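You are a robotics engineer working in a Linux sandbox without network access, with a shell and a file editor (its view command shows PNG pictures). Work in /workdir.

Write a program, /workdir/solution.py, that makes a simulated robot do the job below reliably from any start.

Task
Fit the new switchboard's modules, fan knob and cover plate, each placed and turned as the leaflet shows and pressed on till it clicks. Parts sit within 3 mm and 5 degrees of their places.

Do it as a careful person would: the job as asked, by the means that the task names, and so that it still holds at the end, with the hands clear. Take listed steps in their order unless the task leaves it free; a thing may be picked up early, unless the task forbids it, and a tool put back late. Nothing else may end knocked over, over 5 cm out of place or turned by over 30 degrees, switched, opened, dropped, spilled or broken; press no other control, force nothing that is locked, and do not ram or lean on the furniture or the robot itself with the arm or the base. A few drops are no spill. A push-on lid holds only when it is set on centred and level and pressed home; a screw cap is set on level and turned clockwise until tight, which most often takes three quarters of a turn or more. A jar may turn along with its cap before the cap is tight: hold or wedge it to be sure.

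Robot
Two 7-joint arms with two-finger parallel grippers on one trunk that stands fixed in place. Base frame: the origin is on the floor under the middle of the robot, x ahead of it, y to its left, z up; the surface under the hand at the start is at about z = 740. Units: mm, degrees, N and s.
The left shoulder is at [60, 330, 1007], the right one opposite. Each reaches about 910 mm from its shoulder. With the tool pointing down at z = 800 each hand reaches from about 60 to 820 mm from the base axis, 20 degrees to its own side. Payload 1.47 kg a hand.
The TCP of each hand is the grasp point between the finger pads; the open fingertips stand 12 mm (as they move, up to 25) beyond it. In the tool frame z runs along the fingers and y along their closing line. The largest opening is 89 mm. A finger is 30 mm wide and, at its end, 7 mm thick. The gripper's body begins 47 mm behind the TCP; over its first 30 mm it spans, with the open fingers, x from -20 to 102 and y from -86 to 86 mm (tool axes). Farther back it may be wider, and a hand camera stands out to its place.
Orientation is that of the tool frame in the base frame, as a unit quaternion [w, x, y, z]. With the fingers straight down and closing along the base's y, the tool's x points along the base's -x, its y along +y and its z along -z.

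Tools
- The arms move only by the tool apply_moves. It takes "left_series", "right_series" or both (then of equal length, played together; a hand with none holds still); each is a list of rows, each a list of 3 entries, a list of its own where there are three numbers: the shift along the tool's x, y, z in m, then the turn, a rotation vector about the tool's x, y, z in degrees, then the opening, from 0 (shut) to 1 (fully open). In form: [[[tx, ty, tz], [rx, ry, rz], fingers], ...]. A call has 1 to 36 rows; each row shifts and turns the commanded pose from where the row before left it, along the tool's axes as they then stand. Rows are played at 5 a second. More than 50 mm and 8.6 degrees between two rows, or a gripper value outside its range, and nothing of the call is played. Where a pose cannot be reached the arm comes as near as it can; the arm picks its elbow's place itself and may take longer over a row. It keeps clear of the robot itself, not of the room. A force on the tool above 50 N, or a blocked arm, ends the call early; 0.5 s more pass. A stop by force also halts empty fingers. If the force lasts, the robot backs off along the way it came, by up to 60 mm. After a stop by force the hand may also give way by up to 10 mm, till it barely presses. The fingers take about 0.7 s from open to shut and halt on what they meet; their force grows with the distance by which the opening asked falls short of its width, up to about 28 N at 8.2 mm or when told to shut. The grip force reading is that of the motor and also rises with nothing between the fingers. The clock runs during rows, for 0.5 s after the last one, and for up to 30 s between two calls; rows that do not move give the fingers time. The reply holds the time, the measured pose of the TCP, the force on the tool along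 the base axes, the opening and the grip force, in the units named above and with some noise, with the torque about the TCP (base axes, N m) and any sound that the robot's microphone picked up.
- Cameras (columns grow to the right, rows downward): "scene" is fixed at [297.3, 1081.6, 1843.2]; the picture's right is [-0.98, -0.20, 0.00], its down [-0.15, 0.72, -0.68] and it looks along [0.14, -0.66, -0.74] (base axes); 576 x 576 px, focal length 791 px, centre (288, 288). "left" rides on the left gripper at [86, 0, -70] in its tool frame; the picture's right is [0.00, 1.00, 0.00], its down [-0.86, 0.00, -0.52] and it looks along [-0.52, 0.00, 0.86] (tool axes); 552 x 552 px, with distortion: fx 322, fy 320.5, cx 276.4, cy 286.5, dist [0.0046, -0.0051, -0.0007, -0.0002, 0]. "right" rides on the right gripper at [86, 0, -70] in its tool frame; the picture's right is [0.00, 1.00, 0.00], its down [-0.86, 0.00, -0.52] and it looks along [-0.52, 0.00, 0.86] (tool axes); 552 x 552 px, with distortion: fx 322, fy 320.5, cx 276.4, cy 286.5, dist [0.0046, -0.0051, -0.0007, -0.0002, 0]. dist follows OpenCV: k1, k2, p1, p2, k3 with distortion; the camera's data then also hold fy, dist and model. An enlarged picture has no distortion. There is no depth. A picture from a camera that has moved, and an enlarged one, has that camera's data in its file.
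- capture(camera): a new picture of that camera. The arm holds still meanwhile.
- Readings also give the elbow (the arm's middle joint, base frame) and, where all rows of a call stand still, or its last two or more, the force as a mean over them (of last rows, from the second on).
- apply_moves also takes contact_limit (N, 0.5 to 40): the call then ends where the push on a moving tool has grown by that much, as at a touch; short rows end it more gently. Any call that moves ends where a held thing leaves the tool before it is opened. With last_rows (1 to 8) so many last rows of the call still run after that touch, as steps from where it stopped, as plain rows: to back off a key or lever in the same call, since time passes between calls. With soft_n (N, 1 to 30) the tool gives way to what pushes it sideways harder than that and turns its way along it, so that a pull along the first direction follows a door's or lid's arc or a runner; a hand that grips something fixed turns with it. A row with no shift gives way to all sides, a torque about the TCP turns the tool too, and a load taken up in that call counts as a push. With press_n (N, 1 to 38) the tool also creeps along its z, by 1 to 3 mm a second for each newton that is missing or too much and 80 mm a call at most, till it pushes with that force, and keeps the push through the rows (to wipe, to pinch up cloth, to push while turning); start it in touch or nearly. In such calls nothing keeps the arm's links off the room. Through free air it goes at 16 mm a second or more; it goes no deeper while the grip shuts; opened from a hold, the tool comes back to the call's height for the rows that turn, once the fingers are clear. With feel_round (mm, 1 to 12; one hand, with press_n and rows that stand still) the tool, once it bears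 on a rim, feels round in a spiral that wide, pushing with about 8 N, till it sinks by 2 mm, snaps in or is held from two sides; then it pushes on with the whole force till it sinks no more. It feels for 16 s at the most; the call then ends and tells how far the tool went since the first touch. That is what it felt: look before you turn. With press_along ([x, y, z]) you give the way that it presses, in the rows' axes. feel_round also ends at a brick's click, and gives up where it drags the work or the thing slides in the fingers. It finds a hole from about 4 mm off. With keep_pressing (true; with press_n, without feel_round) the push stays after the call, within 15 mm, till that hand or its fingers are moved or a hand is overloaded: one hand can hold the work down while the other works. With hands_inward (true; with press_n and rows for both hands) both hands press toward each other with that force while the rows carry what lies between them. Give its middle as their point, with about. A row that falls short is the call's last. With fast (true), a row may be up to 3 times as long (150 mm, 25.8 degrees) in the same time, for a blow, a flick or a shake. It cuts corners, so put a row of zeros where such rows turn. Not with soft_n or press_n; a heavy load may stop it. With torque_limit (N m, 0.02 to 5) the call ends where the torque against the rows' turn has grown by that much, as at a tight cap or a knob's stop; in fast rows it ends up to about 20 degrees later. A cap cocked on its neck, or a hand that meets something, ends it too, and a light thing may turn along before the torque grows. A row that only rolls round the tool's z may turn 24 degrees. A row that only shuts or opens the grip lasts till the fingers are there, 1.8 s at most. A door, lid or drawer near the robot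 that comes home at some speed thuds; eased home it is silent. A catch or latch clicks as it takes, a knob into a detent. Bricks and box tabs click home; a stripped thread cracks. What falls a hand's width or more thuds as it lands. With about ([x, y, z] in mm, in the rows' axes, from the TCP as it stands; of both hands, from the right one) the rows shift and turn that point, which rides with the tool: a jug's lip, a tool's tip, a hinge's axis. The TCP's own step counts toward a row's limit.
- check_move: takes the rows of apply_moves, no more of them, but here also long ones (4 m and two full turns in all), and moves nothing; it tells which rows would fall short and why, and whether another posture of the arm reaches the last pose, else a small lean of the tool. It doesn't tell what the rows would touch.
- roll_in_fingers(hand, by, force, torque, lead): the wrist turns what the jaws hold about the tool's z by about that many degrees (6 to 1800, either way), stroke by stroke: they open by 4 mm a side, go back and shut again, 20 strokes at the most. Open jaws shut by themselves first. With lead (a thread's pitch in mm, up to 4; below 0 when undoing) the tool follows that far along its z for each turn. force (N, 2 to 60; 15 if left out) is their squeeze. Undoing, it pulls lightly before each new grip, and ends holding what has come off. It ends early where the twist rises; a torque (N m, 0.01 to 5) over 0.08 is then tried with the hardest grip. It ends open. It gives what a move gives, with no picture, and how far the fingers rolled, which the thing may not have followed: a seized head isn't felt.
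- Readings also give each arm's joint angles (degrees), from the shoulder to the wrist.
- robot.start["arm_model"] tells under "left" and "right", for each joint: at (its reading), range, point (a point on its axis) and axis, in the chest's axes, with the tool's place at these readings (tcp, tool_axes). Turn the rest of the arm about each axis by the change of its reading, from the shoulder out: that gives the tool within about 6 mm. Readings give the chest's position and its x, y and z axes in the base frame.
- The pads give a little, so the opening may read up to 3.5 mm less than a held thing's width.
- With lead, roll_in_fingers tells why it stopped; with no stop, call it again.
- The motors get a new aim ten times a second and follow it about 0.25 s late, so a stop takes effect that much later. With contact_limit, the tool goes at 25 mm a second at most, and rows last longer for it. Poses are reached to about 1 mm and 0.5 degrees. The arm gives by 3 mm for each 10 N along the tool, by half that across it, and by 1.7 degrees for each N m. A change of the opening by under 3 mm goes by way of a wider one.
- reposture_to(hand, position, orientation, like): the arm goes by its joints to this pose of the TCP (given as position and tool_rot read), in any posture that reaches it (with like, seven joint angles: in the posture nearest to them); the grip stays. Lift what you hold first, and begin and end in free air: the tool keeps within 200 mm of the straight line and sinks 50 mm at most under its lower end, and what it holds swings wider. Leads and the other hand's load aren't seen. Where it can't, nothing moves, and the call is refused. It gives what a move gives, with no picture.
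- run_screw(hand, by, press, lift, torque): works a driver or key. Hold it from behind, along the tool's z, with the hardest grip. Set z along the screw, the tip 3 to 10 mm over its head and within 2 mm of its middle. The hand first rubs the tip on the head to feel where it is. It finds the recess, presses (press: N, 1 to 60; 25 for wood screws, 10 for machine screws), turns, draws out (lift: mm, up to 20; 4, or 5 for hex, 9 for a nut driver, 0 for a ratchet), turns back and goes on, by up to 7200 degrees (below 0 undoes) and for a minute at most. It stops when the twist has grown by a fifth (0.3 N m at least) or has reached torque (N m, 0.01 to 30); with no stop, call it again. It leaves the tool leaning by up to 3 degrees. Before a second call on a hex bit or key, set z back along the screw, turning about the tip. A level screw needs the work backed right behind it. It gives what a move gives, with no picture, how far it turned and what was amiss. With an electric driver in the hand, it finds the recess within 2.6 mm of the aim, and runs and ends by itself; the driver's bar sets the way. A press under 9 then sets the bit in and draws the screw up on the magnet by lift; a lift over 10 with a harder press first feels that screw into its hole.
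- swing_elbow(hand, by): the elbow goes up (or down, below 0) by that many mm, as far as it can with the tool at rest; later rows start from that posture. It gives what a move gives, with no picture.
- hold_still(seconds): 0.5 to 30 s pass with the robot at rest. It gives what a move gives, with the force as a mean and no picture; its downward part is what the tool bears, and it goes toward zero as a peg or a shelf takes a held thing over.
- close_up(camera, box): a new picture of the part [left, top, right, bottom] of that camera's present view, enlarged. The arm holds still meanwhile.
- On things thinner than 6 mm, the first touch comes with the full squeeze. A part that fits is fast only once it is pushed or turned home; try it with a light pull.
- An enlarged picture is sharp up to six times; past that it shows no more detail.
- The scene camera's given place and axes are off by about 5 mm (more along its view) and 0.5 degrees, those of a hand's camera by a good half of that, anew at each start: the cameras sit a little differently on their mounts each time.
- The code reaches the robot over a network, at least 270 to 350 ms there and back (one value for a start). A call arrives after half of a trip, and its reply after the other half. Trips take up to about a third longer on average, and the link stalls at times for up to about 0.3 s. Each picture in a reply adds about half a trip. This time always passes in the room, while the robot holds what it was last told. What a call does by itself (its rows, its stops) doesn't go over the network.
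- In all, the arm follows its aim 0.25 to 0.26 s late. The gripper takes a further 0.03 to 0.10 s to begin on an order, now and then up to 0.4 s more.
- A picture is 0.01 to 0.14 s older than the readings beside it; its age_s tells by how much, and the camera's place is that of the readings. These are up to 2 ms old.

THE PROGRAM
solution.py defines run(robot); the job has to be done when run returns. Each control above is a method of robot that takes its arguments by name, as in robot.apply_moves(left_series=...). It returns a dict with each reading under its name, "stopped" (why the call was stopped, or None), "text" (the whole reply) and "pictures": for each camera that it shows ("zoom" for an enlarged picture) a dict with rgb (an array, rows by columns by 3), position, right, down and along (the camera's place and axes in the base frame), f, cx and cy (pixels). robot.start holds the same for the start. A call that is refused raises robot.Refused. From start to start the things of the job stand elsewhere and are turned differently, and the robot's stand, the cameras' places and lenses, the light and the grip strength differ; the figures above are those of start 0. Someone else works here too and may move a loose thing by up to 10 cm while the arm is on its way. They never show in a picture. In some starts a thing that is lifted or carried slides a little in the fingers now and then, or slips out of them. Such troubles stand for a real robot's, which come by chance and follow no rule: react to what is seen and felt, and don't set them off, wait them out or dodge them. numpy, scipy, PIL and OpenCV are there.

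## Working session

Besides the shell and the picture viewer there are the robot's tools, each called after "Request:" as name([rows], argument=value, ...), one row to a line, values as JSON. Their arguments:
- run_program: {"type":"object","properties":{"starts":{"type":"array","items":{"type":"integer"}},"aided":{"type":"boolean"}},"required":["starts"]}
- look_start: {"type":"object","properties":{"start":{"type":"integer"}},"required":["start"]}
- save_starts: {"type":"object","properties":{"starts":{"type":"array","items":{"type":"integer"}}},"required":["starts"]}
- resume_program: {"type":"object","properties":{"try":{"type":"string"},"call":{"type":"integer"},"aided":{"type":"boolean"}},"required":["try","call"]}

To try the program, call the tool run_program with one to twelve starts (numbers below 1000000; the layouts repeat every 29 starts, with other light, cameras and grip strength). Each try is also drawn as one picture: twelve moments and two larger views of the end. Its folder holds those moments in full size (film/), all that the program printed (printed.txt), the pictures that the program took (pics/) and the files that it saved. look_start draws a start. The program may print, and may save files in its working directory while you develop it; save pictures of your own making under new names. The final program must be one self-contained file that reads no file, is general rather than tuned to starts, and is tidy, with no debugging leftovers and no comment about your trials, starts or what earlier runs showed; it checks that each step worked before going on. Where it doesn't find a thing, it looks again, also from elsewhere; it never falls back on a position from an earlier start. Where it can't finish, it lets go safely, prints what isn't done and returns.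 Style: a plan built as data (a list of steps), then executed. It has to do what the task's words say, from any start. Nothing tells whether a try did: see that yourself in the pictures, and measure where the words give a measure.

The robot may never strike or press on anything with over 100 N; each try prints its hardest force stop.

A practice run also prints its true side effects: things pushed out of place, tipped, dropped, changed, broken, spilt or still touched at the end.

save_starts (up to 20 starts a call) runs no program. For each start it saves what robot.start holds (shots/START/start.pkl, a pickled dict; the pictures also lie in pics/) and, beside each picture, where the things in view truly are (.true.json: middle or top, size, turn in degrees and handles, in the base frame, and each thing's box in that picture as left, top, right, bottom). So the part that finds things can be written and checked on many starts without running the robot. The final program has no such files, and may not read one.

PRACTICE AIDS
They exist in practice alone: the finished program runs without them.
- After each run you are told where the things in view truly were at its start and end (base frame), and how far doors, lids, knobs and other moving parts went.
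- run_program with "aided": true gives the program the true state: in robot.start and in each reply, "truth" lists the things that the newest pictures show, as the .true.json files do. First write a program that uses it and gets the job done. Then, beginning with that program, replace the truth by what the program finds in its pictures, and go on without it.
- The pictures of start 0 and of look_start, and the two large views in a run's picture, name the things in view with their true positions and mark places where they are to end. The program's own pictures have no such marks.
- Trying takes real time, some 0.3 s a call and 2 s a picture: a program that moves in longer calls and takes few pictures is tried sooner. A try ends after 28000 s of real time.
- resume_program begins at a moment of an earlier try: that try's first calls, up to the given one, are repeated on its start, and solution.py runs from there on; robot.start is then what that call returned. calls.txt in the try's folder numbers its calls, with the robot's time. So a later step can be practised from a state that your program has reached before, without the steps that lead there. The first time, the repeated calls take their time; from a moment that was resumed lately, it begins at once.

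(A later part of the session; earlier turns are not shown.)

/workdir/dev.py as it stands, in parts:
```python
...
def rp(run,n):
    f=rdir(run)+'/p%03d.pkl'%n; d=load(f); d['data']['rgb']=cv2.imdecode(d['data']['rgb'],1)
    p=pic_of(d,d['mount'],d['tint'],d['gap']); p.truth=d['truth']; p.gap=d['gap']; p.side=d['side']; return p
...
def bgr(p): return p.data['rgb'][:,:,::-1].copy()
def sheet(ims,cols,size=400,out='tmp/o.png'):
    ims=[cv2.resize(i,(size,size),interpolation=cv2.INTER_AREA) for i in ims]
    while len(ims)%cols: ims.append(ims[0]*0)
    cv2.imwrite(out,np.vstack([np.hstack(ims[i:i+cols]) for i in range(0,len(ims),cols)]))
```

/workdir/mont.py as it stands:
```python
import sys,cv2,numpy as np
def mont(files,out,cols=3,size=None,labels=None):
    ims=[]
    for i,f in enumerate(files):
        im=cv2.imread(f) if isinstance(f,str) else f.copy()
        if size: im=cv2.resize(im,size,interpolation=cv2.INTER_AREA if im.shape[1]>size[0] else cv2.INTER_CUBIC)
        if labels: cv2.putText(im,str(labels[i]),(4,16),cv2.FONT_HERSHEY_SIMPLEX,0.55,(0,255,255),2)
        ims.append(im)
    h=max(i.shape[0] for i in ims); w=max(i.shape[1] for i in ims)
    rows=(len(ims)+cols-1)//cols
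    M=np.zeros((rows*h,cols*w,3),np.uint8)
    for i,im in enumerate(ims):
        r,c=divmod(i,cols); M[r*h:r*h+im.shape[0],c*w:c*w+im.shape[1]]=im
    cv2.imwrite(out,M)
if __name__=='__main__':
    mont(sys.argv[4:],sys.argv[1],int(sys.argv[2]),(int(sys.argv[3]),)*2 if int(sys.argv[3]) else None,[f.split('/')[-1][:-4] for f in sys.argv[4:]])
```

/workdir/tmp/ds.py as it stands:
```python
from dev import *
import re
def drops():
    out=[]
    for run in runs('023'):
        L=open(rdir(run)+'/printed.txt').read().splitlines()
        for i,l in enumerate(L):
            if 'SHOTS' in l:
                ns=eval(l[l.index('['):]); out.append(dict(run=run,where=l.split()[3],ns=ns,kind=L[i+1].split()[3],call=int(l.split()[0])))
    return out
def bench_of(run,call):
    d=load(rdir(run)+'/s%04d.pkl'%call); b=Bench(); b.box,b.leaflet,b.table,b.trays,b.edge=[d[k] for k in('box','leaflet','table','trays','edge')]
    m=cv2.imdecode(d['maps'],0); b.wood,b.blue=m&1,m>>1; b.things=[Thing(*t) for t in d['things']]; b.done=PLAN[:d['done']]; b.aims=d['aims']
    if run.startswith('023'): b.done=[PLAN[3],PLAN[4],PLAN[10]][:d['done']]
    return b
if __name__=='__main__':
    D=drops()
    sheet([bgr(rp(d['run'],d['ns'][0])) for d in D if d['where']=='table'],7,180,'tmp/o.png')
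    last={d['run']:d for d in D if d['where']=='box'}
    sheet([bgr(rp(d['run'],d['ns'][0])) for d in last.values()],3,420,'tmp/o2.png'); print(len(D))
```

```bash
cd /workdir && cat hooks.py dev.py tmp/x7.py tmp/p2.py lg; ls runs/028* runs | head -80
```

```text
# ======== dev hooks
import pickle,time,traceback
np.set_printoptions(suppress=True,precision=1,linewidth=200)
_S=dict(n=0,t=0,calls=0,truth=None,depth=0,pics=0)
def sounds(reply): return " ".join(line for line in reply["text"].splitlines() if line.startswith("heard"))
def _log(*a): print('%3d %6.1f'%(_S['calls'],_S['t']),*a,flush=True)
def _pp(M): return None if M is None else '%s y%.1f t%.1f'%(M[:3,3].round(1),yaw_of(M),math.degrees(math.acos(min(1,M[2,2]))))
def _wrap(owner,name,after=None,before=None):
    f=owner[name] if isinstance(owner,dict) else getattr(owner,name)
    def g(*a,**k):
        if before: before(*a,**k)
        r=f(*a,**k)
        if after: after(r,*a,**k)
        return r
    if isinstance(owner,dict): owner[name]=g
    else: setattr(owner,name,g)
def _pic(r,h,d):
    _S['pics']+=1; r.n=_S['pics']
    dd=dict(d); dd['rgb']=cv2.imencode('.jpg',d['rgb'],[1,97,cv2.IMWRITE_JPEG_SAMPLING_FACTOR,cv2.IMWRITE_JPEG_SAMPLING_FACTOR_444])[1]
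    pickle.dump(dict(data=dd,hand=r.hand_pose,mount=h.mount,tint=h.tint,gap=h.gap,side=h.side,truth=_S['truth'],call=_S['calls']),open('p%03d.pkl'%r.n,'wb'))
_wrap(Hand,'picture',_pic)
def _tr(kind,M):
    T=[t for t in _S['truth'] or [] if kind in t['name'] and 'tray' not in t['name']]
    if not T or M is None: return ''
    t=min(T,key=lambda t:np.linalg.norm(t['centre']-M[:3,3])); c=carry(M,(0,0,t['size'][2]/2 if kind!='grid' else -27))
    return ' | err %s y%.1f tilt%s'%((c-t['centre']).round(1),wrap(yaw_of(M)-t['yaw']),t['tilt'])
def _keep(name,pic,**k): pickle.dump(k,open('a%03d_%s.pkl'%(pic.n,name),'wb'))
G=globals()
def _id(r,p,spot,within,*a,**k):
    _keep('identify',p,spot=spot,within=within,result=r and (r.kind,r.pose)); w,sh,f,kd=identify_.last[0] if hasattr(identify_,'last') else identify.last[0]
    _log('  identify p%d'%p.n,spot.round(),r and r.kind,_pp(f.pose),'%s w%d sh%.2f sup%.2f'%(kd,w,sh,f.support),_tr(kd,f.pose))
identify_=identify
_wrap(G,'identify',_id)
_wrap(G,'fit_cover',lambda r,p,at:(_keep('cover',p,at=at),_log('  cover p%d'%p.n,_pp(r and r.pose),_tr('cover',r and r.pose))))
_wrap(G,'fit_box',lambda r,p,done,at,*a,**k:(_keep('box',p,at=at,done=len(done),result=r.pose,hidden=[(s.corners) for s in k.get('hidden_by',())]),_log('  box p%d'%p.n,_pp(r.pose),'sup%.2f'%r.support,_tr('grid',r.pose))))
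_wrap(G,'find_leaflet',lambda r,p,t:_log('  leaflet p%d'%p.n,_pp(r)))
_wrap(G,'calibrate',lambda r,h,v:_log('  cal',h.side,h.mount.round(2).tolist(),_pp(r)))
_wrap(Job,'check_box',lambda r,j,h:j.grip and _log('  inhand',_tr(j.grip.kind,h.measured@j.grip.held)))
_wrap(Hand,'settle',lambda r,h:_log('   settled',h.measured[:3,3]-h.aim[:3]))
def _ex(r,P,g):
    w,sh,f,kd=examine.last[0]; _log('  examine',[p.n for p in P],r and r.kind,_pp(f.pose),'%s w%d sh%.2f sup%.2f'%(kd,w,sh,f.support),_tr(kd,f.pose))
_wrap(G,'examine',_ex)
_wrap(G,'find_in_mouth',lambda r,P,s,b:_log('  in mouth',[p.n for p in P],r and _pp(inverse(b.seats(s)[0])@r.pose),r and _tr(r.kind,r.pose)))
_wrap(Job,'look_for',before=lambda j,t:_log('  LOOK FOR',t.kind,t.middle))
_wrap(Job,'press_home',before=lambda j,s,t:_log('  press',s.kind))
def _state(j,*s):
    b=j.bench; pickle.dump(dict(box=b.box,leaflet=b.leaflet,table=b.table,things=[(t.kind,t.pose) for t in b.things],trays=b.trays,done=len(b.done),edge=b.edge,maps=cv2.imencode('.png',b.wood+2*b.blue)[1],aims={k:h.aim for k,h in j.hands.items()}),open('s%04d.pkl'%_S['calls'],'wb'))
_wrap(Job,'choose',before=_state)
_wrap(Job,'carry_out',before=lambda j,s:_log('STEP',len(j.bench.done),s.kind))
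_wrap(Job,'choose',lambda r,j,*s:_log(' plan',r[0].kind,_pp(r[0].pose),r[1].hand.side,'w%d'%r[1].width,'pick',r[1].aim_for(r[0].pose).round(),'place',r[1].aim_for(r[2]).round(),'seat' if r[3] else 'RELAY','d%.0f'%(fingertip(r[1].width)-carry(r[1].held,(0,0,KINDS[r[1].kind].waist))[2]),np.round(r[1].hand.reply[r[1].hand.side+'_joint angles'])))
_wrap(Hand,'unwind',lambda r,h:_log('   unwound',h.side,np.round(h.reply[h.side+'_joint angles'])),lambda h:_log('   wound',h.side,np.round(h.reply[h.side+'_joint angles'])))
def _mv(r,h,*w,**k):
    if k.get('touch') or not r:
        _log('   move',h.side[0],'ok' if r else 'SHORT' if not h.reply['stopped'] else 'stop','to',np.array(w[-1]),'off',h.aim_of(h.measured,w[-1][3])-w[-1],'F',np.array(h.reply[h.side+'_contact_force']),'gap',h.gap,sounds(h.reply),
             '' if r or k.get('touch') else [l for l in h.reply['text'].splitlines() if 'short' in l or 'stop' in l]+[h.reply[h.side+'_joint angles']])
_wrap(Hand,'move',_mv)
_wrap(Hand,'open_to',lambda r,h,o:_log('   grip',round(o),'gap',h.gap,sounds(h.reply)))
_wrap(Hand,'can_follow',lambda r,h,w:r or _log('   cannot',h.side,np.array(w[-1]),_S.get('check','')[:260].replace('\n',' ')))
_wrap(G,'route',lambda r,h,a,b,*x:r or _log('   noroute',h.side,a,b))
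_run=run
def _instrument(robot):
    for name in ('apply_moves','capture','close_up','check_move','reposture_to','swing_elbow','hold_still'):
        def after(r,*a,_n=name,**k):
            _S['calls']+=1; _S['t']=r.get('t',_S['t'])
            if r.get('truth'): _S['truth']=r['truth']
            if _n=='check_move': _S['check']=r['text'][r['text'].find('short'):]
            if sounds(r): _log('   SOUND',sounds(r))
        _wrap(robot,name,after)
def run(robot):
    _instrument(robot); t0=time.time()
    try: _run(robot)
    except Exception: traceback.print_exc(file=__import__('sys').stdout)
    print(('.'*99+'\n')*23,end=''); print('real %.0f s, cpu %.0f s, %d pictures'%(time.time()-t0,time.process_time(),_S['pics']))
_wrap(Hand,'feel_round',lambda r,h,w,f:_log('   FEEL',h.measured[:3,3],[l for l in h.reply['text'].splitlines() if not l.startswith(('left','right','chest','t:','truth'))][:4]))
_wrap(Job,'press',lambda r,j,s,t,f:_log('   pressed',s.kind,'above %.1f'%r,dict(j.sounds)))
import glob,pickle,json,sys
exec(''.join(open(f).read() for f in sorted(glob.glob('/workdir/src/*.py'))).replace('    return Thing(kind, fit.pose) if fit.support > 0.6 and (sh','    identify.last = sorted(judged, key=lambda entry: -entry[0])\n    return Thing(kind, fit.pose) if fit.support > 0.6 and (sh').replace('    return Thing(kind, fit.pose, astray=True)','    examine.last = sorted(judged, key=lambda entry: -entry[0])\n    return Thing(kind, fit.pose, astray=True)'))
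from mont import mont
np.set_printoptions(suppress=True,precision=2,linewidth=170)
def load(f): return pickle.load(open(f,'rb'))
def hand_pose_of(d):
    M=np.eye(4); M[:3,:3]=Rotation.from_matrix(np.stack([d['right'],d['down'],d['along']],1)).as_matrix(); M[:3,3]=d['position']; return M@inverse(CAMERA_ON_TOOL)
def overlay(pic,shape,at,im=None,col=(0,255,0),k=1,hidden_by=()):
    if im is None: im=cv2.resize(pic.data['rgb'][:,:,::-1],None,fx=k,fy=k,interpolation=cv2.INTER_CUBIC).copy()
    e=outline(pic,shape,at,1.0,hidden_by)
    for p in pic.project(e.points): cv2.circle(im,tuple(((p*k-.5)*16).astype(int)),16,col,-1,shift=4)
    return im
import time
def pic_of(d,mount=np.zeros(6),tint=np.ones(3),gap=88.7): return Picture(d['data'],d['hand'],mount,tint,placed(finger_solids(gap)+[PALM],d['hand']))
def sets(): return [(f.split('/')[1][9:],load(f)) for f in sorted(glob.glob('runs/01[56]_*/data.pkl'))]
def truth(D,n): return [t for t in D['truth'] if n in t['name']]
def looks_img(p):
    L=p.looks; im=L[...,0:1]*np.array([255,255,255])+L[...,1:2]*np.array([90,90,90])+L[...,2:3]*np.array([0,0,255])+L[...,3:4]*np.array([0,220,220])+p.ground[...,1:]*np.array([120,0,0])+p.ground[...,:1]*np.array([0,25,60])
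    im=im*p.clear[...,None]+(1-p.clear[...,None])*np.array([0,70,0]); return np.clip(im,0,255).astype(np.uint8)
def rp(run,n):
    f=rdir(run)+'/p%03d.pkl'%n; d=load(f); d['data']['rgb']=cv2.imdecode(d['data']['rgb'],1)
    p=pic_of(d,d['mount'],d['tint'],d['gap']); p.truth=d['truth']; p.gap=d['gap']; p.side=d['side']; return p
def ra(run,n,name): return load(rdir(run)+'/a%03d_%s.pkl'%(n,name))
def rdir(run): return (glob.glob('runs/'+run) or sorted(glob.glob('runs/'+run+'*')))[0]
def calls(run,name): return [int(f.split('/')[-1][1:4]) for f in sorted(glob.glob(rdir(run)+'/a*_%s.pkl'%name))]
def runs(*pre): return [d.split('/')[1] for p in pre for d in sorted(glob.glob('runs/%s*'%p))]
def bgr(p): return p.data['rgb'][:,:,::-1].copy()
def sheet(ims,cols,size=400,out='tmp/o.png'):
    ims=[cv2.resize(i,(size,size),interpolation=cv2.INTER_AREA) for i in ims]
    while len(ims)%cols: ims.append(ims[0]*0)
    cv2.imwrite(out,np.vstack([np.hstack(ims[i:i+cols]) for i in range(0,len(ims),cols)]))
# induced drops
import random
_D=dict(job=None,arm=False,rnd=None,seen=None,n=0)
_bo=Job.bring_over
def bring_over(j,aim):
    if _D['rnd'] is None: _D['rnd']=random.Random(int(j.bench.box[0,3]*1000))
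    _D['job']=j
    if j.grip is not _D['seen']:
        _D['seen']=j.grip; _D['arm']=_D['rnd'].random()<PDROP(j) and _D['n']<4
    try: return _bo(j,aim)
    finally: _D['arm']=False
Job.bring_over=bring_over
PDROP=lambda j:0 if j.grip.kind=='cover' else 0.25
_pl=Hand.play
def play(h,rows,**o):
    j=_D['job']
    if _D['arm'] and j.grip and j.grip.hand is h and len(rows)>3 and not o:
        _D['arm']=False; _D['n']+=1; k=_D['rnd'].randrange(1,len(rows)); z=[[0,0,0],[0,0,0]]
        wide=(j.grip.width+7)/FULL_OPENING
        rows=rows[:k]+[r[:2]+[wide] for r in rows[k:k+2]]+[z+[wide]]*2+[z+[0]]*5
        _pl(h,rows); h.reply['stopped']='induced drop'; h.look()
        T=min((t for t in _S['truth'] if j.grip.kind in t['name']),key=lambda t:np.linalg.norm(t['centre'][:2]-h.measured[:2,3]),default=None)
        _log('DROP',j.grip.kind,'from',h.measured[:3,3].round(),T and (T['centre'],T['yaw'],T['tilt']),'on box' if T and j.bench.on_box(T['centre']) else '')
    else: _pl(h,rows,**o)
Hand.play=play
import sys; sys.path.insert(0,'tmp')
from ds import *
from plan import Fake
import os
st=load('shots/0/start.pkl')
for d in drops():
    f='tmp/drop_%s_%d.pkl'%(d['run'],d['call'])
    if not os.path.exists(f): continue
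    kind,at=load(f); job=Job(Fake(st)); b=job.bench=bench_of(d['run'],d['call']); t0=time.process_time()
    b.things=[t for t in b.things if t.kind!='regulator']; T=thing=Thing(kind,at,True); b.things.append(thing)
    def park(h): h.aim=h.unwound((380,h.shoulder[1]*1.4,1020,0,15)); h.commanded=tool_pose(h.aim); h.parked=True
    job.park=park; job.stand_back=lambda **k:None
    for h in job.hands.values(): park(h)
    step=[s for s in PLAN if s.kind==kind][0]; o=''; job.tried=[]
    for _ in range(7):
        try: thing,grip,to,seat=job.choose(step,[T])
        except Trouble: o+=' NOWAY(%d grips)'%len(list(grips(list(job.hands.values()),thing,b.obstacles()))); break
        a=grip.aim_for(thing.pose); dd=fingertip(grip.width)-carry(grip.held,(0,0,KINDS[thing.kind].waist))[2]
        o+=' '+thing.kind[:3]+' %s w%d d%.0f %d>%d t%.0f'%(grip.hand.side[0],grip.width,dd,a[4],grip.aim_for(to)[4],math.degrees(math.acos(min(1,to[2,2]))))
        if seat: break
        thing.pose=to if to[2,2]<.9 or to[2,2]>.999 else pose((*to[:2,3],b.floor(to[:3,3])),yaw_of(to)); thing.astray=to[2,2]<.9
    print(d['run'][4:],d['where'],kind,at[:3,3].round(),'t%.0f'%math.degrees(math.acos(at[2,2])),o,'%.0fs'%(time.process_time()-t0),flush=True)
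#!/bin/bash
# lg RUN_startS fromcall tocall
awk -v a=${2:-0} -v b=${3:-99999} '{ if ($1+0>0 && $2 ~ /^[0-9]+\.[0-9]$/) c=$1+0; if (c>=a && c<=b && $0 !~ /^\.\.\.\./) print }' $(ls -d /workdir/runs/$1 2>/dev/null || ls -d /workdir/runs/$1* | head -1)/printed.txt | sed -e 's/  */ /g' -e 's/\[ /[/g' | cut -c1-${4:-200}
runs:
003_start0
004_start0
005_start0
006_start0
007_start0
008_start0
009_start0
010_start0
011_start0
012_start0
013_start0
014_start0
015_start1
015_start18
016_start101
016_start135
016_start15
016_start170
016_start24
016_start28
016_start33
016_start69
017_start0
018_start0
019_start1
019_start14
019_start18
020_start0
021_start30
021_start31
021_start40
021_start42
021_start44
021_start47
021_start53
021_start62
022_start44
023_start58
023_start61
023_start67
023_start72
023_start73
023_start80
023_start83
023_start85
024_start204
024_start205
024_start207
024_start208
024_start212
024_start214
024_start216
024_start218
024_start221
024_start223
024_start224
024_start227
025_start1
025_start13
025_start9
026_start1
026_start13
026_start2
026_start21
026_start5
026_start9
027_start232
027_start235
027_start238
027_start239
027_start240
027_start242
027_start244
027_start246
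027_start248
027_start249
027_start250
027_start251
028_start254
```

```bash
cd /workdir && cat tmp/ds.py tmp/plan.py; ./lg 028_start255 393 460 180 | grep -v "no way to carry" | head -60; ls runs/028_start255 | grep -v '^[pa]'
```

```text
from dev import *
import re
def drops():
    out=[]
    for run in runs('023'):
        L=open(rdir(run)+'/printed.txt').read().splitlines()
        for i,l in enumerate(L):
            if 'SHOTS' in l:
                ns=eval(l[l.index('['):]); out.append(dict(run=run,where=l.split()[3],ns=ns,kind=L[i+1].split()[3],call=int(l.split()[0])))
    return out
def bench_of(run,call):
    d=load(rdir(run)+'/s%04d.pkl'%call); b=Bench(); b.box,b.leaflet,b.table,b.trays,b.edge=[d[k] for k in('box','leaflet','table','trays','edge')]
    m=cv2.imdecode(d['maps'],0); b.wood,b.blue=m&1,m>>1; b.things=[Thing(*t) for t in d['things']]; b.done=PLAN[:d['done']]; b.aims=d['aims']
    if run.startswith('023'): b.done=[PLAN[3],PLAN[4],PLAN[10]][:d['done']]
    return b
if __name__=='__main__':
    D=drops()
    sheet([bgr(rp(d['run'],d['ns'][0])) for d in D if d['where']=='table'],7,180,'tmp/o.png')
    last={d['run']:d for d in D if d['where']=='box'}
    sheet([bgr(rp(d['run'],d['ns'][0])) for d in last.values()],3,420,'tmp/o2.png'); print(len(D))
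# offline planner test: plan.py [layouts...]
from dev import *
class Fake:
    class Refused(Exception): pass
    def __init__(s,st): s.start=st
    def check_move(s,**k): return {'text':''}
def setup(s):
    st=load(f'shots/{s}/start.pkl'); job=Job(Fake(st)); b=job.bench; T={}
    for c in ['scene','right','left']:
        try: d=json.load(open(f'shots/{s}/pics/000_{c}.true.json'))
        except: continue
        for t in d['things']: T[t['name'],tuple(t['centre'])]=t
    b.wood[:]=1; xs=[]
    for t in T.values():
        n=t['name']; c=np.array(t['centre'])
        if n=='grid box': b.box=pose(c+(0,0,27),t['yaw'])
        elif 'leaflet' in n: b.leaflet=pose((*c[:2],740),t['yaw'])@pose((0,-95,0))
        elif 'tray' in n: b.trays.append(np.float32(carry(pose(c,t['yaw']),[(i*t['size'][0]/2,j*t['size'][1]/2,0) for i,j in((-1,-1),(1,-1),(1,1),(-1,1))])[:,:2]))
        else:
            k=[k for k in KINDS if k in n]
            if k:
                at=pose((*c[:2],t['foot_top_z'][0]),t['yaw'])
                if t['tilt']>45: at=at@list(resting_poses(k[0],ON_A_SIDE))[0]
                b.things.append(Thing(k[0],at,t["tilt"]>45))
        if 'leaflet' not in n: xs.append(c[0])
    x0=min(xs)-45; b.edge=np.float32([(x0,-560),(1100,-560),(1100,800),(x0,800)])
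    def park(h):
        h.aim=h.unwound((380,h.shoulder[1]*1.4,1020,0,15)); h.commanded=tool_pose(h.aim); h.parked=True
    job.park=park; job.survey=job.look_closer=lambda *a:None; job.stand_back=lambda **k:None
    for h in job.hands.values(): park(h)
    return job
if __name__=='__main__':
  for s in [int(a) for a in sys.argv[1:]] or range(29):
    job=setup(s); b=job.bench; out=[]; t0=time.process_time()
    if b.box is None: print(s,'no box'); continue
    for step in PLAN:
        job.tried=[]; o=step.kind[:4]+':'
        for _ in range(4):
            try: thing,grip,at,seat=job.choose(step,job.things_for(step))
            except (Trouble,Failure) as e: o+='?' if 'seen' in str(e) else 'NOWAY'; thing=None; break
            a=grip.aim_for(thing.pose); d=fingertip(grip.width)-carry(grip.held,(0,0,KINDS[thing.kind].waist))[2]
            o+='%s%d/%d%s'%(grip.hand.side[0],grip.width//10,a[4],'s' if d<6 else '')
            h=grip.hand; h.aim=raised(grip.aim_for(at),42); h.commanded=tool_pose(h.aim); h.parked=False
            thing.pose=at if at[2,2]<.9 or at[2,2]>.999 else pose((*at[:2,3],b.floor(at[:3,3])),yaw_of(at)); thing.astray=at[2,2]<.9
            if seat: break
            o+='>'
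        if thing: b.things.remove(thing)
        b.done.append(step); out.append(o)
    print(s,b.box[:2,3],' '.join(out),'%.0fs'%(time.process_time()-t0),flush=True)
395 832.7 DROP power from [522. -180. 854.] ([465.0, -291.0, 756.0], 73.0, 86) 
395 832.7 move r stop to [525.1 94.2 855.2 9. -0. ] off [-3.5 -273.8 -1. 40.5 -0. ] F [-0.2 0. 0.1] gap 0.1 [[25.4, 11.6, -7.5, 122.6, 1.9, 46.0, -32.7]]
396 834.4 LOOK FOR power [521.6 -179.6 879.2]
400 837.0 identify p99 [472. -286. 739.] None [453.5 -303.6 739.5] y88.0 t0.0 knob w-54 sh0.75 sup0.33 | err [-186.5 -172.6 -4. ] y43.0 tilt0
401 837.0 identify p100 [472. -303. 739.] None [453.3 -304.9 739.6] y-173.2 t0.0 knob w-41 sh0.75 sup0.39 | err [-186.7 -173.9 -3.9] y141.8 tilt0
410 858.2 examine [101, 102, 103] power [449.7 -290.7 754.6] y66.1 t84.5 power w259 sh0.58 sup0.71 | err [0.6 -0.3 0.1] y-6.9 tilt86
Trying again: the power slipped from the fingers.
412 867.3 wound right [35. -57. -44. 142. -39. 72. 10.]
413 869.2 unwound right [-7. -39. -16. 145. -5. 58. -18.]
414 869.2 plan power [449.7 -290.7 754.6] y66.1 t84.5 right w44 pick [481. -292. 779. -1. -30.] place [499. -167. 777. -13. 55.] RELAY d1 [-7. -39. -16. 145. -5. 58. -18.]
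417 877.1 move r ok to [480.6 -291.8 779.4 -1.1 -30. ] off [-1.2 0.2 1.7 0. 0.1] F [-0.2 0.3 -0.6] gap 60.1 
418 878.9 grip 0 gap 47.2 
419 880.1 grip 60 gap 60.0 
420 882.0 LOOK FOR power [474.6 -291.7 756.9]
424 885.6 identify p105 [470. -290. 739.] None [457.5 -292. 739.3] y-0.6 t0.0 charger w-43 sh0.54 sup0.43 | err [21.5 26. -0.7] y-7.6 tilt0
425 885.6 identify p106 [441. -337. 739.] charger [435.8 -318.6 739. ] y6.0 t0.0 charger w434 sh0.85 sup0.96 | err [-0.2 -0.6 -1. ] y-1.0 tilt0
434 905.5 examine [107, 108, 109] power [449.3 -289.8 754.5] y64.6 t84.9 power w233 sh0.85 sup0.59 | err [0.2 -0.4 -0.1] y-8.4 tilt86
Trying again: the fingers missed the power.
437 915.1 plan power [449.3 -289.8 754.5] y64.6 t84.9 right w44 pick [476. -291. 773. -1. -24.] place [504. -169. 772. -12. 61.] RELAY d8 [7. -44. -27. 145. -16. 61. -10.]
440 924.4 move r ok to [476.1 -290.7 772.8 -1. -24. ] off [0.3 0.4 -1.5 -0.1 -0.1] F [0.1 0. 0.6] gap 59.9 
441 926.2 grip 0 gap 48.7 
442 927.5 grip 60 gap 59.1 
443 928.6 LOOK FOR power [474.2 -290.7 756.7]
447 931.2 identify p111 [467. -291. 739.] None [457.2 -290.9 739.5] y0.1 t0.0 charger w-39 sh0.55 sup0.44 | err [21.2 27.1 -0.5] y-6.9 tilt0
448 931.2 identify p112 [461. -311. 739.] None [446.9 -308.2 739.5] y-160.1 t0.0 knob w-51 sh0.71 sup0.35 | err [-193.1 -177.2 -4. ] y154.9 tilt0
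457 951.4 examine [113, 114, 115] power [448.9 -288.9 754.5] y66.3 t84.3 power w247 sh0.83 sup0.62 | err [-0.2 -0.3 0.1] y-7.7 tilt86
Trying again: the fingers missed the power.
460 961.3 plan power [448.9 -288.9 754.5] y66.3 t84.3 right w44 pick [475. -289. 773. 0. -12.] place [507. -168. 775. -13. 61.] RELAY d8 [15. -46. -32. 145. -22. 62. -4.]
calls.txt
film
film.png
s0075.pkl
s0096.pkl
s0128.pkl
s0149.pkl
s0170.pkl
s0263.pkl
s0290.pkl
s0305.pkl
s0326.pkl
s0345.pkl
s0364.pkl
s0385.pkl
s0413.pkl
s0436.pkl
s0459.pkl
s0482.pkl
s0506.pkl
s0523.pkl
solution.py
```

```bash
cd /workdir && ./lg 028_start259 226 300 180 | grep -v "no way to carry" | head -40; echo; ./lg 028_start262 174 260 180 | grep -v "no way to carry" | head -50; echo;  ./lg 028_start263 224 360 180 | grep -v "no way to carry" | head -60
```

```text
228 504.1 DROP rocker from [592. -2. 850.] ([620.0, 12.0, 798.0], -8.0, 95) on box
228 504.1 move r stop to [612.9 69.3 857.8 90.7 -0. ] off [-20.9 -71.1 -7.3 -11.3 -0.1] F [0.8 0.5 -0.9] gap 0.1 [[30.4, 36.8, 1.6, 84.7, -1.1, 58.8, -47.1]]
229 506.4 LOOK FOR rocker [592. -1.8 875.5]
232 509.0 box p55 [578.6 57.3 795. ] y-89.3 t0.1 sup0.92 | err [-0.4 0.3 1. ] y-0.3 tilt0
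236 511.3 identify p57 [582. -68. 740.] None [581. -48.9 739.7] y161.9 t0.0 regulator w-12 sh0.72 sup0.28 | err [-43. 140.1 -4.3] y-160.1 tilt0
245 529.1 examine [58, 59, 60] None [610. -39.5 739.2] y-17.8 t1.7 rocker w-99 sh0.35 sup0.15 | err [33.4 8.3 -54.8] y90.2 tilt0
256 557.1 in mouth [61, 62, 63] None None
256 557.1 examine [61, 62, 63] rocker [577.1 -48.1 794.8] y-108.1 t0.4 rocker w550 sh0.92 sup0.99 | err [0.2 -0.1 0.8] y-0.1 tilt0
Trying again: the rocker slipped from the fingers.
258 586.2 wound left [124. 41. -157. 144. 27. 64. -46.]
259 590.3 unwound left [-7. -39. -16. 145. -5. 59. -19.]
260 590.3 plan rocker [577.1 -48.1 794.8] y-108.1 t0.4 left w44 pick [577. -48. 835. -108. 0.] place [436. -60. 780. 0. 0.] RELAY d8 [-7. -39. -16. 145. -5. 59. -19.]
263 601.5 move l ok to [577.3 -48.1 835.3 -108.1 0. ] off [0.8 -0.2 0.8 0.1 0.2] F [0.9 -0.4 0.3] gap 59.8 
264 603.2 grip 0 gap 44.2 
268 612.5 DROP rocker from [470. -23. 850.] ([387.0, -34.0, 756.0], -103.0, 180) 
268 612.5 move l stop to [435.9 -60.1 822.8 0. 0. ] off [33.6 37.1 27.4 -20.3 0.3] F [-0.4 -0.2 0.3] gap 0.0 [[45.1, 21.0, -4.6, 109.8, 1.9, 49.0, 19.2]]
269 614.2 LOOK FOR rocker [469.5 -23. 875.2]
275 621.8 identify p66 [387. -33. 740.] None [390.3 -31.8 740.4] y77.1 t0.0 blank w26 sh0.02 sup0.57 | err [0.3 234.2 0.4] y-62.9 tilt0
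284 640.2 examine [67, 68, 69] rocker [387.3 -33.6 772.5] y76.9 t179.2 rocker w286 sh0.43 sup0.94 | err [0.1 0.5 0.5] y179.9 tilt180
295 667.6 in mouth [70, 71, 72] None None
295 667.6 examine [70, 71, 72] rocker [624.1 27.1 801.9] y-176.3 t99.5 rocker w129 sh0.62 sup0.50 | err [-1.4 0.3 1.2] y-168.3 tilt95
Trying again: the rocker slipped from the fingers.
297 695.6 wound left [47. -68. -48. 141. -48. 82. 19.]
298 697.7 unwound left [-7. -39. -16. 145. -5. 59. -19.]
Stopped: the rocker could not be fitted.
Not fitted: rocker, rocker, regulator, socket, indicator, power, blank, charger, knob, cover.
real 1050 s, cpu 230 s, 72 pictures

176 371.6 DROP rocker from [494. 180. 839.] ([473.0, 186.0, 751.0], -31.0, 85) 
176 371.6 move l stop to [731. 179.4 855.9 -90.5 -0. ] off [-236.6 0.9 -16.8 6.4 -0. ] F [0. 0.1 -0.4] gap 0.0 [[3.8, 9.2, 15.3, 129.0, -3.5, 42.4, -62.6]]
177 373.3 LOOK FOR rocker [494.4 180.3 864.1]
181 376.8 identify p52 [474. 186. 740.] None [478.1 182.8 739.7] y153.2 t0.0 blank w-16 sh0.26 sup0.34 | err [-16.9 170.8 -0.3] y-130.8 tilt0
190 395.5 examine [53, 54, 55] rocker [460.2 194. 747.5] y-24.8 t82.5 rocker w219 sh0.56 sup0.76 | err [0.9 -0.1 -1.4] y6.2 tilt85
Trying again: the rocker slipped from the fingers.
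193 407.3 plan rocker [675.4 -408.6 739.4] y-113.1 t0.0 right w44 pick [675. -409. 780. 67. -0.] place [548. 80. 780. 60. -0.] RELAY d8 [-7. -39. -16. 145. -5. 58. -19.]
196 414.2 identify p56 [675. -409. 740.] None [662.8 -419.6 739.6] y-25.0 t0.0 indicator w-269 sh-0.29 sup0.11 | err [69.8 -254.6 -4.4] y-106.0 tilt0
197 418.7 LOOK FOR rocker [675.4 -408.6 764.4]
201 423.2 identify p58 [622. -434. 740.] rocker [622.4 -433.6 739.4] y-111.9 t0.0 rocker w328 sh0.89 sup0.81 | err [-0.6 -0.6 -0.6] y0.1 tilt0
202 423.2 plan rocker [622.4 -433.6 739.4] y-111.9 t0.0 right w44 pick [622. -434. 780. 68. 0.] place [548. 80. 780. 60. 0.] RELAY d8 [16. 2. -23. 112. 1. 46. -1.]
205 433.6 identify p59 [622. -434. 740.] rocker [622.7 -433.7 740. ] y-112.0 t0.0 rocker w491 sh0.82 sup0.99 | err [-0.3 -0.7 0. ] y0.0 tilt0
206 439.7 move r ok to [622.7 -433.7 780.5 68. 0. ] off [-0. -0.8 -0.8 0.1 0.1] F [-0.5 0.2 0.5] gap 59.9 
207 441.6 grip 0 gap 44.6 
211 451.4 move r ok to [547.7 79.5 795.3 60. 0. ] off [1.4 -0.1 -0.6 -0.4 -0.2] F [0.2 -0.3 0.3] gap 44.6 
212 454.3 move r stop to [547.7 79.5 777.3 60. 0. ] off [1.1 0.2 2.2 0.1 -0.1] F [1. 0.9 -0.5] gap 44.6 
213 455.6 grip 51 gap 50.5 
217 462.3 plan rocker [548. 80. 739.7] y-120.0 t0.0 left w21 pick [548. 80. 782. -30. -0.] place [731. 180. 816. -1. -0.] seat d8 [-20. -38. -5. 146. 4. 59. -26.]
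220 467.1 identify p60 [548. 80. 740.] rocker [549. 80.7 740.2] y-120.2 t0.0 rocker w434 sh0.83 sup0.98 | err [-0. -0.3 0.2] y-0.2 tilt0
221 473.7 move l ok to [549. 80.7 782.3 -30.2 0. ] off [-1.6 -0.8 -1.2 0.2 -0.2] F [0. 0. 0.7] gap 37.2 
222 474.9 grip 0 gap 22.1 
226 481.5 box p61 [695.5 123.9 793.5] y-90.5 t0.2 sup0.97 | err [-0.6 -0. -0.5] y0.5 tilt0
226 481.5 inhand | err [0.1 0. -0.1] y0.3 tilt0
227 483.9 move l ok to [729.8 179.9 841.5 -0.5 -0. ] off [-0.9 0.3 -0.5 0.3 -0.3] F [-0.7 0.7 0. ] gap 22.1 
227 483.9 settled [-0.9 0.3 -0.5]
228 486.2 move l stop to [729.8 179.9 824.5 -0.5 -0. ] off [0.1 -0.5 8.7 -0.1 -0.1] F [-0.6 1. 1. ] gap 22.1 
229 488.1 move l ok to [729.8 179.9 824.5 -0.5 -0. ] off [-0.1 0. 0.2 -0.1 0.1] F [-3.6 1. 3.8] gap 22.1 
230 489.8 grip 28 gap 27.7 
231 490.9 press rocker
234 494.2 grip 0 gap 0.0 
235 498.0 move l stop to [730.5 179.9 820.5 -0.5 0. ] off [0.2 0.4 14.9 0.1 0. ] F [0.4 -0.4 0. ] gap 0.0 
236 500.1 move l stop to [730.5 179.9 815.5 -0.5 0. ] off [0.7 0.5 18. 0.1 0. ] F [1. -0.7 -0.7] gap 0.0 
237 503.0 SOUND heard: snap
237 503.0 move l stop to [730.5 179.9 812.5 -0.5 0. ] off [0.3 1.2 17.5 0.3 0.1] F [-0.9 0. -0.2] gap 0.0 heard: snap 
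238 504.3 pressed rocker above 0.5 {'snap': 1}
238 504.3 STEP 1 rocker
241 510.1 plan rocker [469.9 149.5 759.2] y64.1 t82.5 right w21 pick [443. 163. 786. 154. -24.] place [464. 57. 773. 89. 58.] RELAY d1 [8. -43. -28. 145. -17. 60. -9.]
244 520.1 move r stop to [442.8 162.7 786.5 154.1 -24. ] off [-0.4 1.1 21.8 -0. 0.2] F [-0.3 -0.9 0.8] gap 36.4 
245 521.9 LOOK FOR rocker [447.6 160.4 762.5]
251 532.5 identify p63 [451. 152. 740.] None [448.7 150.7 739.7] y-3.4 t0.0 knob w0 sh0.68 sup0.30 | err [-24.3 221.7 0.2] y-124.4 tilt0
260 551.4 examine [64, 65, 66] rocker [466.1 150.6 759.6] y87.1 t82.1 rocker w214 sh0.61 sup0.77 | err [-0.8 0.4 -0.2] y0.1 tilt83
Trying again: the fingers met something on the way down to the rocker.

226 454.7 DROP rocker from [541. -29. 852.] ([568.0, 8.0, 760.0], 174.0, 82) 
226 454.7 move l stop to [718.4 44.7 855.5 -88.6 12. ] off [-177.7 -74.1 -3. 70.2 0.2] F [0.1 0.1 0. ] gap 0.0 [[10.2, 28.5, 30.8, 106.2, -28.3, 40.2, 38.3]]
227 457.2 LOOK FOR rocker [540.7 -29.4 877.5]
233 465.9 identify p52 [569. 7. 740.] None [567.5 3.1 739.9] y92.3 t0.0 blank w-23 sh0.25 sup0.31 | err [83.5 241.1 -0.1] y25.3 tilt0
234 465.9 identify p53 [606. -103. 740.] None [605.1 -117.5 739.8] y-90.1 t0.0 indicator w-148 sh-0.25 sup0.30 | err [5.1 220.5 -4.2] y-155.1 tilt0
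245 491.9 examine [54, 55, 56] None [567.2 24.2 754.7] y161.2 t78.7 rocker w95 sh0.54 sup0.48 | err [2.2 0.9 -2.1] y-12.8 tilt82
247 503.9 wound left [-144. 58. 136. 143. -39. 72. 11.]
248 508.2 unwound left [-7. -39. -16. 145. -5. 59. -18.]
257 524.0 examine [57, 58, 59] None [631.8 -80.5 770.2] y-179.1 t174.4 rocker w-301 sh-0.77 sup0.17 | err [64.2 -90. -5.7] y6.9 tilt82
259 536.3 wound right [-63. -43. 28. 144. 31. 67. -50.]
260 538.5 unwound right [-7. -40. -16. 146. -5. 59. -18.]
269 554.4 in mouth [60, 61, 62] None None
269 554.4 examine [60, 61, 62] None [710. 32.9 820. ] y-178.6 t169.2 rocker w9 sh0.75 sup0.27 | err [-9.7 -30.6 14.3] y-89.6 tilt0
Trying again: the rocker slipped from the fingers.
271 584.8 wound left [122. 42. -155. 144. 28. 65. -47.]
272 588.6 unwound left [-7. -39. -16. 145. -5. 59. -19.]
276 593.1 identify p64 [569. 6. 740.] None [566.4 2.5 739.8] y96.6 t0.0 knob w-35 sh0.82 sup0.18 | err [86.4 113.5 0.3] y-170.4 tilt0
285 606.5 identify p67 [569. 10. 740.] None [571.7 29.3 740.3] y141.5 t0.0 knob w2 sh0.69 sup0.31 | err [91.7 140.3 0.8] y-125.5 tilt0
289 613.2 identify p69 [568. 8. 740.] None [568.7 5.2 739.8] y101.0 t0.0 rocker w-67 sh0.20 sup0.34 | err [0.7 -2.8 -4.2] y-73.0 tilt82
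293 620.2 identify p71 [525. -61. 740.] power [525. -46.6 739.9] y78.2 t0.0 power w226 sh0.26 sup0.90 | err [1. -0.6 -0.1] y0.2 tilt0
294 620.2 identify p72 [668. -105. 740.] None [685.4 -83.3 740.5] y90.1 t0.0 charger w26 sh0.05 sup0.60 | err [-136.6 113.7 0.5] y-0.9 tilt0
295 620.2 identify p73 [614. -106. 740.] None [608.4 -86.3 740.2] y91.5 t0.0 indicator w-41 sh-0.08 sup0.45 | err [8.4 251.7 -3.8] y26.5 tilt0
301 634.5 identify p75 [569. 7. 740.] None [583.3 -2.2 740. ] y87.0 t0.0 knob w-11 sh0.76 sup0.29 | err [103.3 108.8 0.5] y180.0 tilt0
305 640.3 identify p77 [569. 5. 740.] None [569.3 -8.8 740.3] y-2.3 t0.0 knob w31 sh0.72 sup0.22 | err [89.3 102.2 0.8] y90.7 tilt0
311 652.3 identify p79 [570. 7. 740.] None [565.8 24.4 739.6] y132.2 t0.0 charger w-49 sh0.13 sup0.15 | err [-256.2 221.4 -0.4] y41.2 tilt0
312 652.3 identify p80 [607. -106. 740.] None [594.5 -97.7 739.7] y90.1 t0.0 indicator w-184 sh-0.13 sup0.20 | err [-5.5 240.3 -4.3] y25.1 tilt0
323 677.8 examine [81, 82, 83] rocker [567. 24.3 754.7] y162.2 t79.0 rocker w102 sh0.56 sup0.47 | err [2.1 0.9 -2.3] y-11.8 tilt82
325 689.8 wound left [-144. 57. 136. 142. -39. 72. 11.]
326 695.3 unwound left [-7. -38. -15. 145. -5. 59. -18.]
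327 695.3 plan power [525. -46.6 739.9] y78.2 t0.0 right w44 pick [525. -47. 780. 78. -0.] place [492. 24. 780. -0. 0.] RELAY d8 [-3. -39. -19. 144. -8. 59. -16.]
330 701.8 identify p84 [525. -47. 740.] power [524.4 -45.8 740. ] y78.0 t0.0 power w556 sh0.67 sup0.95 | err [0.4 0.2 -0. ] y0.0 tilt0
331 707.3 move r ok to [524.4 -45.9 780.4 78. 0. ] off [-1.4 0.8 -1.7 0.3 -0.1] F [1.6 0.5 -0.1] gap 59.4 
332 709.1 grip 0 gap 44.6 
336 716.9 move r ok to [492.5 24. 795.1 -0. 0. ] off [0.4 0.8 -0.4 -0.1 -0.1] F [-0.7 0. 0. ] gap 44.6 
337 719.6 move r stop to [492.5 24. 777.1 -0. 0. ] off [0.5 -0. 2. -0.1 -0.1] F [0.1 0.6 -0.1] gap 44.6 
338 721.0 grip 51 gap 50.5 
341 727.5 wound right [21. -47. -36. 143. -26. 64. -1.]
342 729.9 unwound right [-7. -38. -16. 145. -5. 59. -19.]
Stopped: the rocker could not be fitted.
Not fitted: rocker, regulator, socket, indicator, power, blank, charger, knob, cover.
real 1041 s, cpu 177 s, 84 pictures
```

```bash
cd /workdir && cat > tmp/v28.py <<'E'
from dev import *
ims=[bgr(rp('028_start255',n)) for n in (113,114)]+[bgr(rp('028_start258',n)) for n in (55,56)]+[bgr(rp('028_start259',n)) for n in (70,71)]+[bgr(rp('028_start262',n)) for n in (64,65)]+[bgr(rp('028_start263',n)) for n in (81,82)]
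sheet(ims,4,380)
E
./py tmp/v28.py; ./lg 028_start255 460 560 180 | grep -E "plan|grip|move|Trying" | head -30; ./lg 028_start262 260 400 180 | head -40
```

```text
460 961.3 plan power [448.9 -288.9 754.5] y66.3 t84.3 right w44 pick [475. -289. 773. 0. -12.] place [507. -168. 775. -13. 61.] RELAY d8 [15. -46. -32. 145. -22. 62. -4.]
463 978.1 move r ok to [474.6 -289.5 772.7 0. -12. ] off [0.6 -0.8 0.7 -0.1 -0.1] F [0.5 -0.1 0.3] gap 59.9 
464 980.1 grip 0 gap 47.8 
465 982.2 grip 60 gap 59.9 
Trying again: the fingers missed the power.
483 1017.6 plan power [447.9 -288.8 756.3] y69.6 t85.3 right w44 pick [473. -290. 774. -0. -0.] place [529. -168. 770. 0. -1.] RELAY d8 [16. -47. -34. 145. -24. 62. -3.]
486 1035.6 move r ok to [472.8 -289.5 773.9 -0.4 -0. ] off [-0.8 0.4 0.1 -0.2 -0.3] F [-0.5 -0.3 -0.3] gap 59.8 
487 1037.3 grip 0 gap 48.7 
488 1038.6 grip 60 gap 59.4 
Trying again: the fingers missed the power.
507 1072.8 plan charger [435.8 -318.6 739. ] y6.0 t0.0 right w21 pick [436. -323. 785. 96. 24.] place [520. -176. 790. 90. 24.] RELAY d4 [-7. -39. -15. 145. -5. 59. -18.]
511 1085.5 move r ok to [436. -322.3 785.8 96.7 24. ] off [-0.3 0.5 -0.5 0.3 0.2] F [0.8 0.2 -0.7] gap 36.9 
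512 1087.5 grip 0 gap 21.9 
516 1093.5 move r stop to [520. -175.7 831.6 90. 24. ] off [-0.3 1.5 25.5 -0.3 0.1] F [0.6 0.2 0.1] gap 0.0 [[56.5, 14.6, -47.9, 125.7, 47.2, 50.5, -112.7]]
Trying again: the charger slipped from the fingers.
Trying again: there is no way to carry the power.
Trying again: there is no way to carry the power.
Trying again: there is no way to carry the power.
Trying again: there is no way to carry the power.
Trying again: there is no way to carry the power.
Trying again: there is no way to carry the power.
Trying again: there is no way to carry the power.
Trying again: there is no way to carry the power.
Trying again: there is no way to carry the power.
Trying again: there is no way to carry the power.
Trying again: there is no way to carry the power.
Trying again: there is no way to carry the power.
260 551.4 examine [64, 65, 66] rocker [466.1 150.6 759.6] y87.1 t82.1 rocker w214 sh0.61 sup0.77 | err [-0.8 0.4 -0.2] y0.1 tilt83
Trying again: the fingers met something on the way down to the rocker.
262 562.7 noroute left [430.2 152.4 825.1 -2.9 52. ] [520.2 117.6 820.5 -89.4 -30.1]
262 562.7 noroute right [430.2 152.4 825.1 -2.9 52. ] [504. 145. 820.5 150.6 -30.1]
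262 562.7 noroute left [430.2 152.4 825.1 -2.9 52. ] [492.2 61.6 820.5 -89.4 -30.1]
262 562.7 noroute left [430.2 152.4 825.1 -2.9 52. ] [501.4 64.2 820.5 -59.4 -30.1]
262 562.7 noroute right [430.2 152.4 825.1 -2.9 52. ] [501.4 64.2 820.5 -59.4 -30.1]
262 562.7 noroute right [430.2 152.4 825.1 -2.9 52. ] [476. 89. 820.5 150.6 -30.1]
262 562.7 noroute left [430.2 152.4 825.1 -2.9 52. ] [483. 64. 820.5 -119.4 -30.1]
262 562.7 noroute left [430.2 152.4 825.1 -2.9 52. ] [520.2 89.6 820.5 -89.4 -30.1]
262 562.7 noroute left [430.2 152.4 825.1 -2.9 52. ] [529.4 92.2 820.5 -59.4 -30.1]
262 562.7 noroute right [430.2 152.4 825.1 -2.9 52. ] [529.4 92.2 820.5 -59.4 -30.1]
262 562.7 noroute right [430.2 152.4 825.1 -2.9 52. ] [504. 117. 820.5 150.6 -30.1]
262 562.7 noroute left [430.2 152.4 825.1 -2.9 52. ] [511. 92. 820.5 -119.4 -30.1]
262 562.7 noroute left [430.2 152.4 825.1 -2.9 52. ] [520.2 61.6 820.5 -89.4 -30.1]
262 562.7 noroute left [430.2 152.4 825.1 -2.9 52. ] [529.4 64.2 820.5 -59.4 -30.1]
262 562.7 noroute right [430.2 152.4 825.1 -2.9 52. ] [529.4 64.2 820.5 -59.4 -30.1]
262 562.7 noroute right [430.2 152.4 825.1 -2.9 52. ] [504. 89. 820.5 150.6 -30.1]
262 562.7 noroute left [430.2 152.4 825.1 -2.9 52. ] [511. 64. 820.5 -119.4 -30.1]
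262 562.7 noroute left [430.2 152.4 825.1 -2.9 52. ] [548.2 145.6 820.5 -89.4 -30.1]
262 562.7 noroute left [430.2 152.4 825.1 -2.9 52. ] [548.2 117.6 820.5 -89.4 -30.1]
262 562.7 noroute right [430.2 152.4 825.1 -2.9 52. ] [532. 145. 820.5 150.6 -30.1]
262 562.7 noroute left [430.2 152.4 825.1 -2.9 52. ] [548.2 173.6 820.5 -89.4 -30.1]
262 562.7 noroute left [430.2 152.4 825.1 -2.9 52. ] [539. 176. 820.5 -119.4 -30.1]
262 562.7 noroute left [430.2 152.4 825.1 -2.9 52. ] [548.2 89.6 820.5 -89.4 -30.1]
262 562.7 noroute right [430.2 152.4 825.1 -2.9 52. ] [532. 117. 820.5 150.6 -30.1]
262 562.7 noroute left [430.2 152.4 825.1 -2.9 52. ] [539. 92. 820.5 -119.4 -30.1]
262 562.7 noroute left [430.2 152.4 825.1 -2.9 52. ] [464.2 257.6 820.5 -89.4 -30.1]
262 562.7 noroute left [430.2 152.4 825.1 -2.9 52. ] [473.4 260.2 820.5 -59.4 -30.1]
262 562.7 noroute left [430.2 152.4 825.1 -2.9 52. ] [480. 267. 820.5 -29.4 -30.1]
262 562.7 noroute left [430.2 152.4 825.1 -2.9 52. ] [482.4 276.2 820.5 0.6 -30.1]
262 562.7 noroute left [430.2 152.4 825.1 -2.9 52. ] [455. 260. 820.5 -119.4 -30.1]
263 562.7 plan rocker [466.1 150.6 759.6] y87.1 t82.1 left w21 pick [436. 152. 781. -3. 45.] place [520. 121. 780. -89. -25.] RELAY d8 [-8. -39. -15. 145. -4. 59. -19.]
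266 583.3 move l ok to [435.6 152.1 781.5 -2.9 45. ] off [-0.3 1. -0.5 0.3 -0.1] F [0. 0.4 1.4] gap 36.9 
267 584.6 grip 0 gap 21.9 
271 592.9 move l ok to [520.2 121.9 796.1 -89.4 -25.1] off [0.4 -0.3 0.5 -0.1 0.3] F [0.2 0.1 -0.7] gap 21.9 
272 595.7 move l stop to [520.2 121.9 778.1 -89.4 -25.1] off [0.1 -0.1 3.5 -0. 0.3] F [0.6 -0.1 1.4] gap 21.9 
273 597.0 grip 28 gap 28.1 
274 598.1 LOOK FOR rocker [520. 136.8 768.2]
278 601.8 identify p68 [521. 137. 740.] rocker [520.1 136.5 739.7] y0.7 t0.0 rocker w349 sh0.93 sup1.00 | err [0.1 0.5 -0.3] y-0.3 tilt0
```

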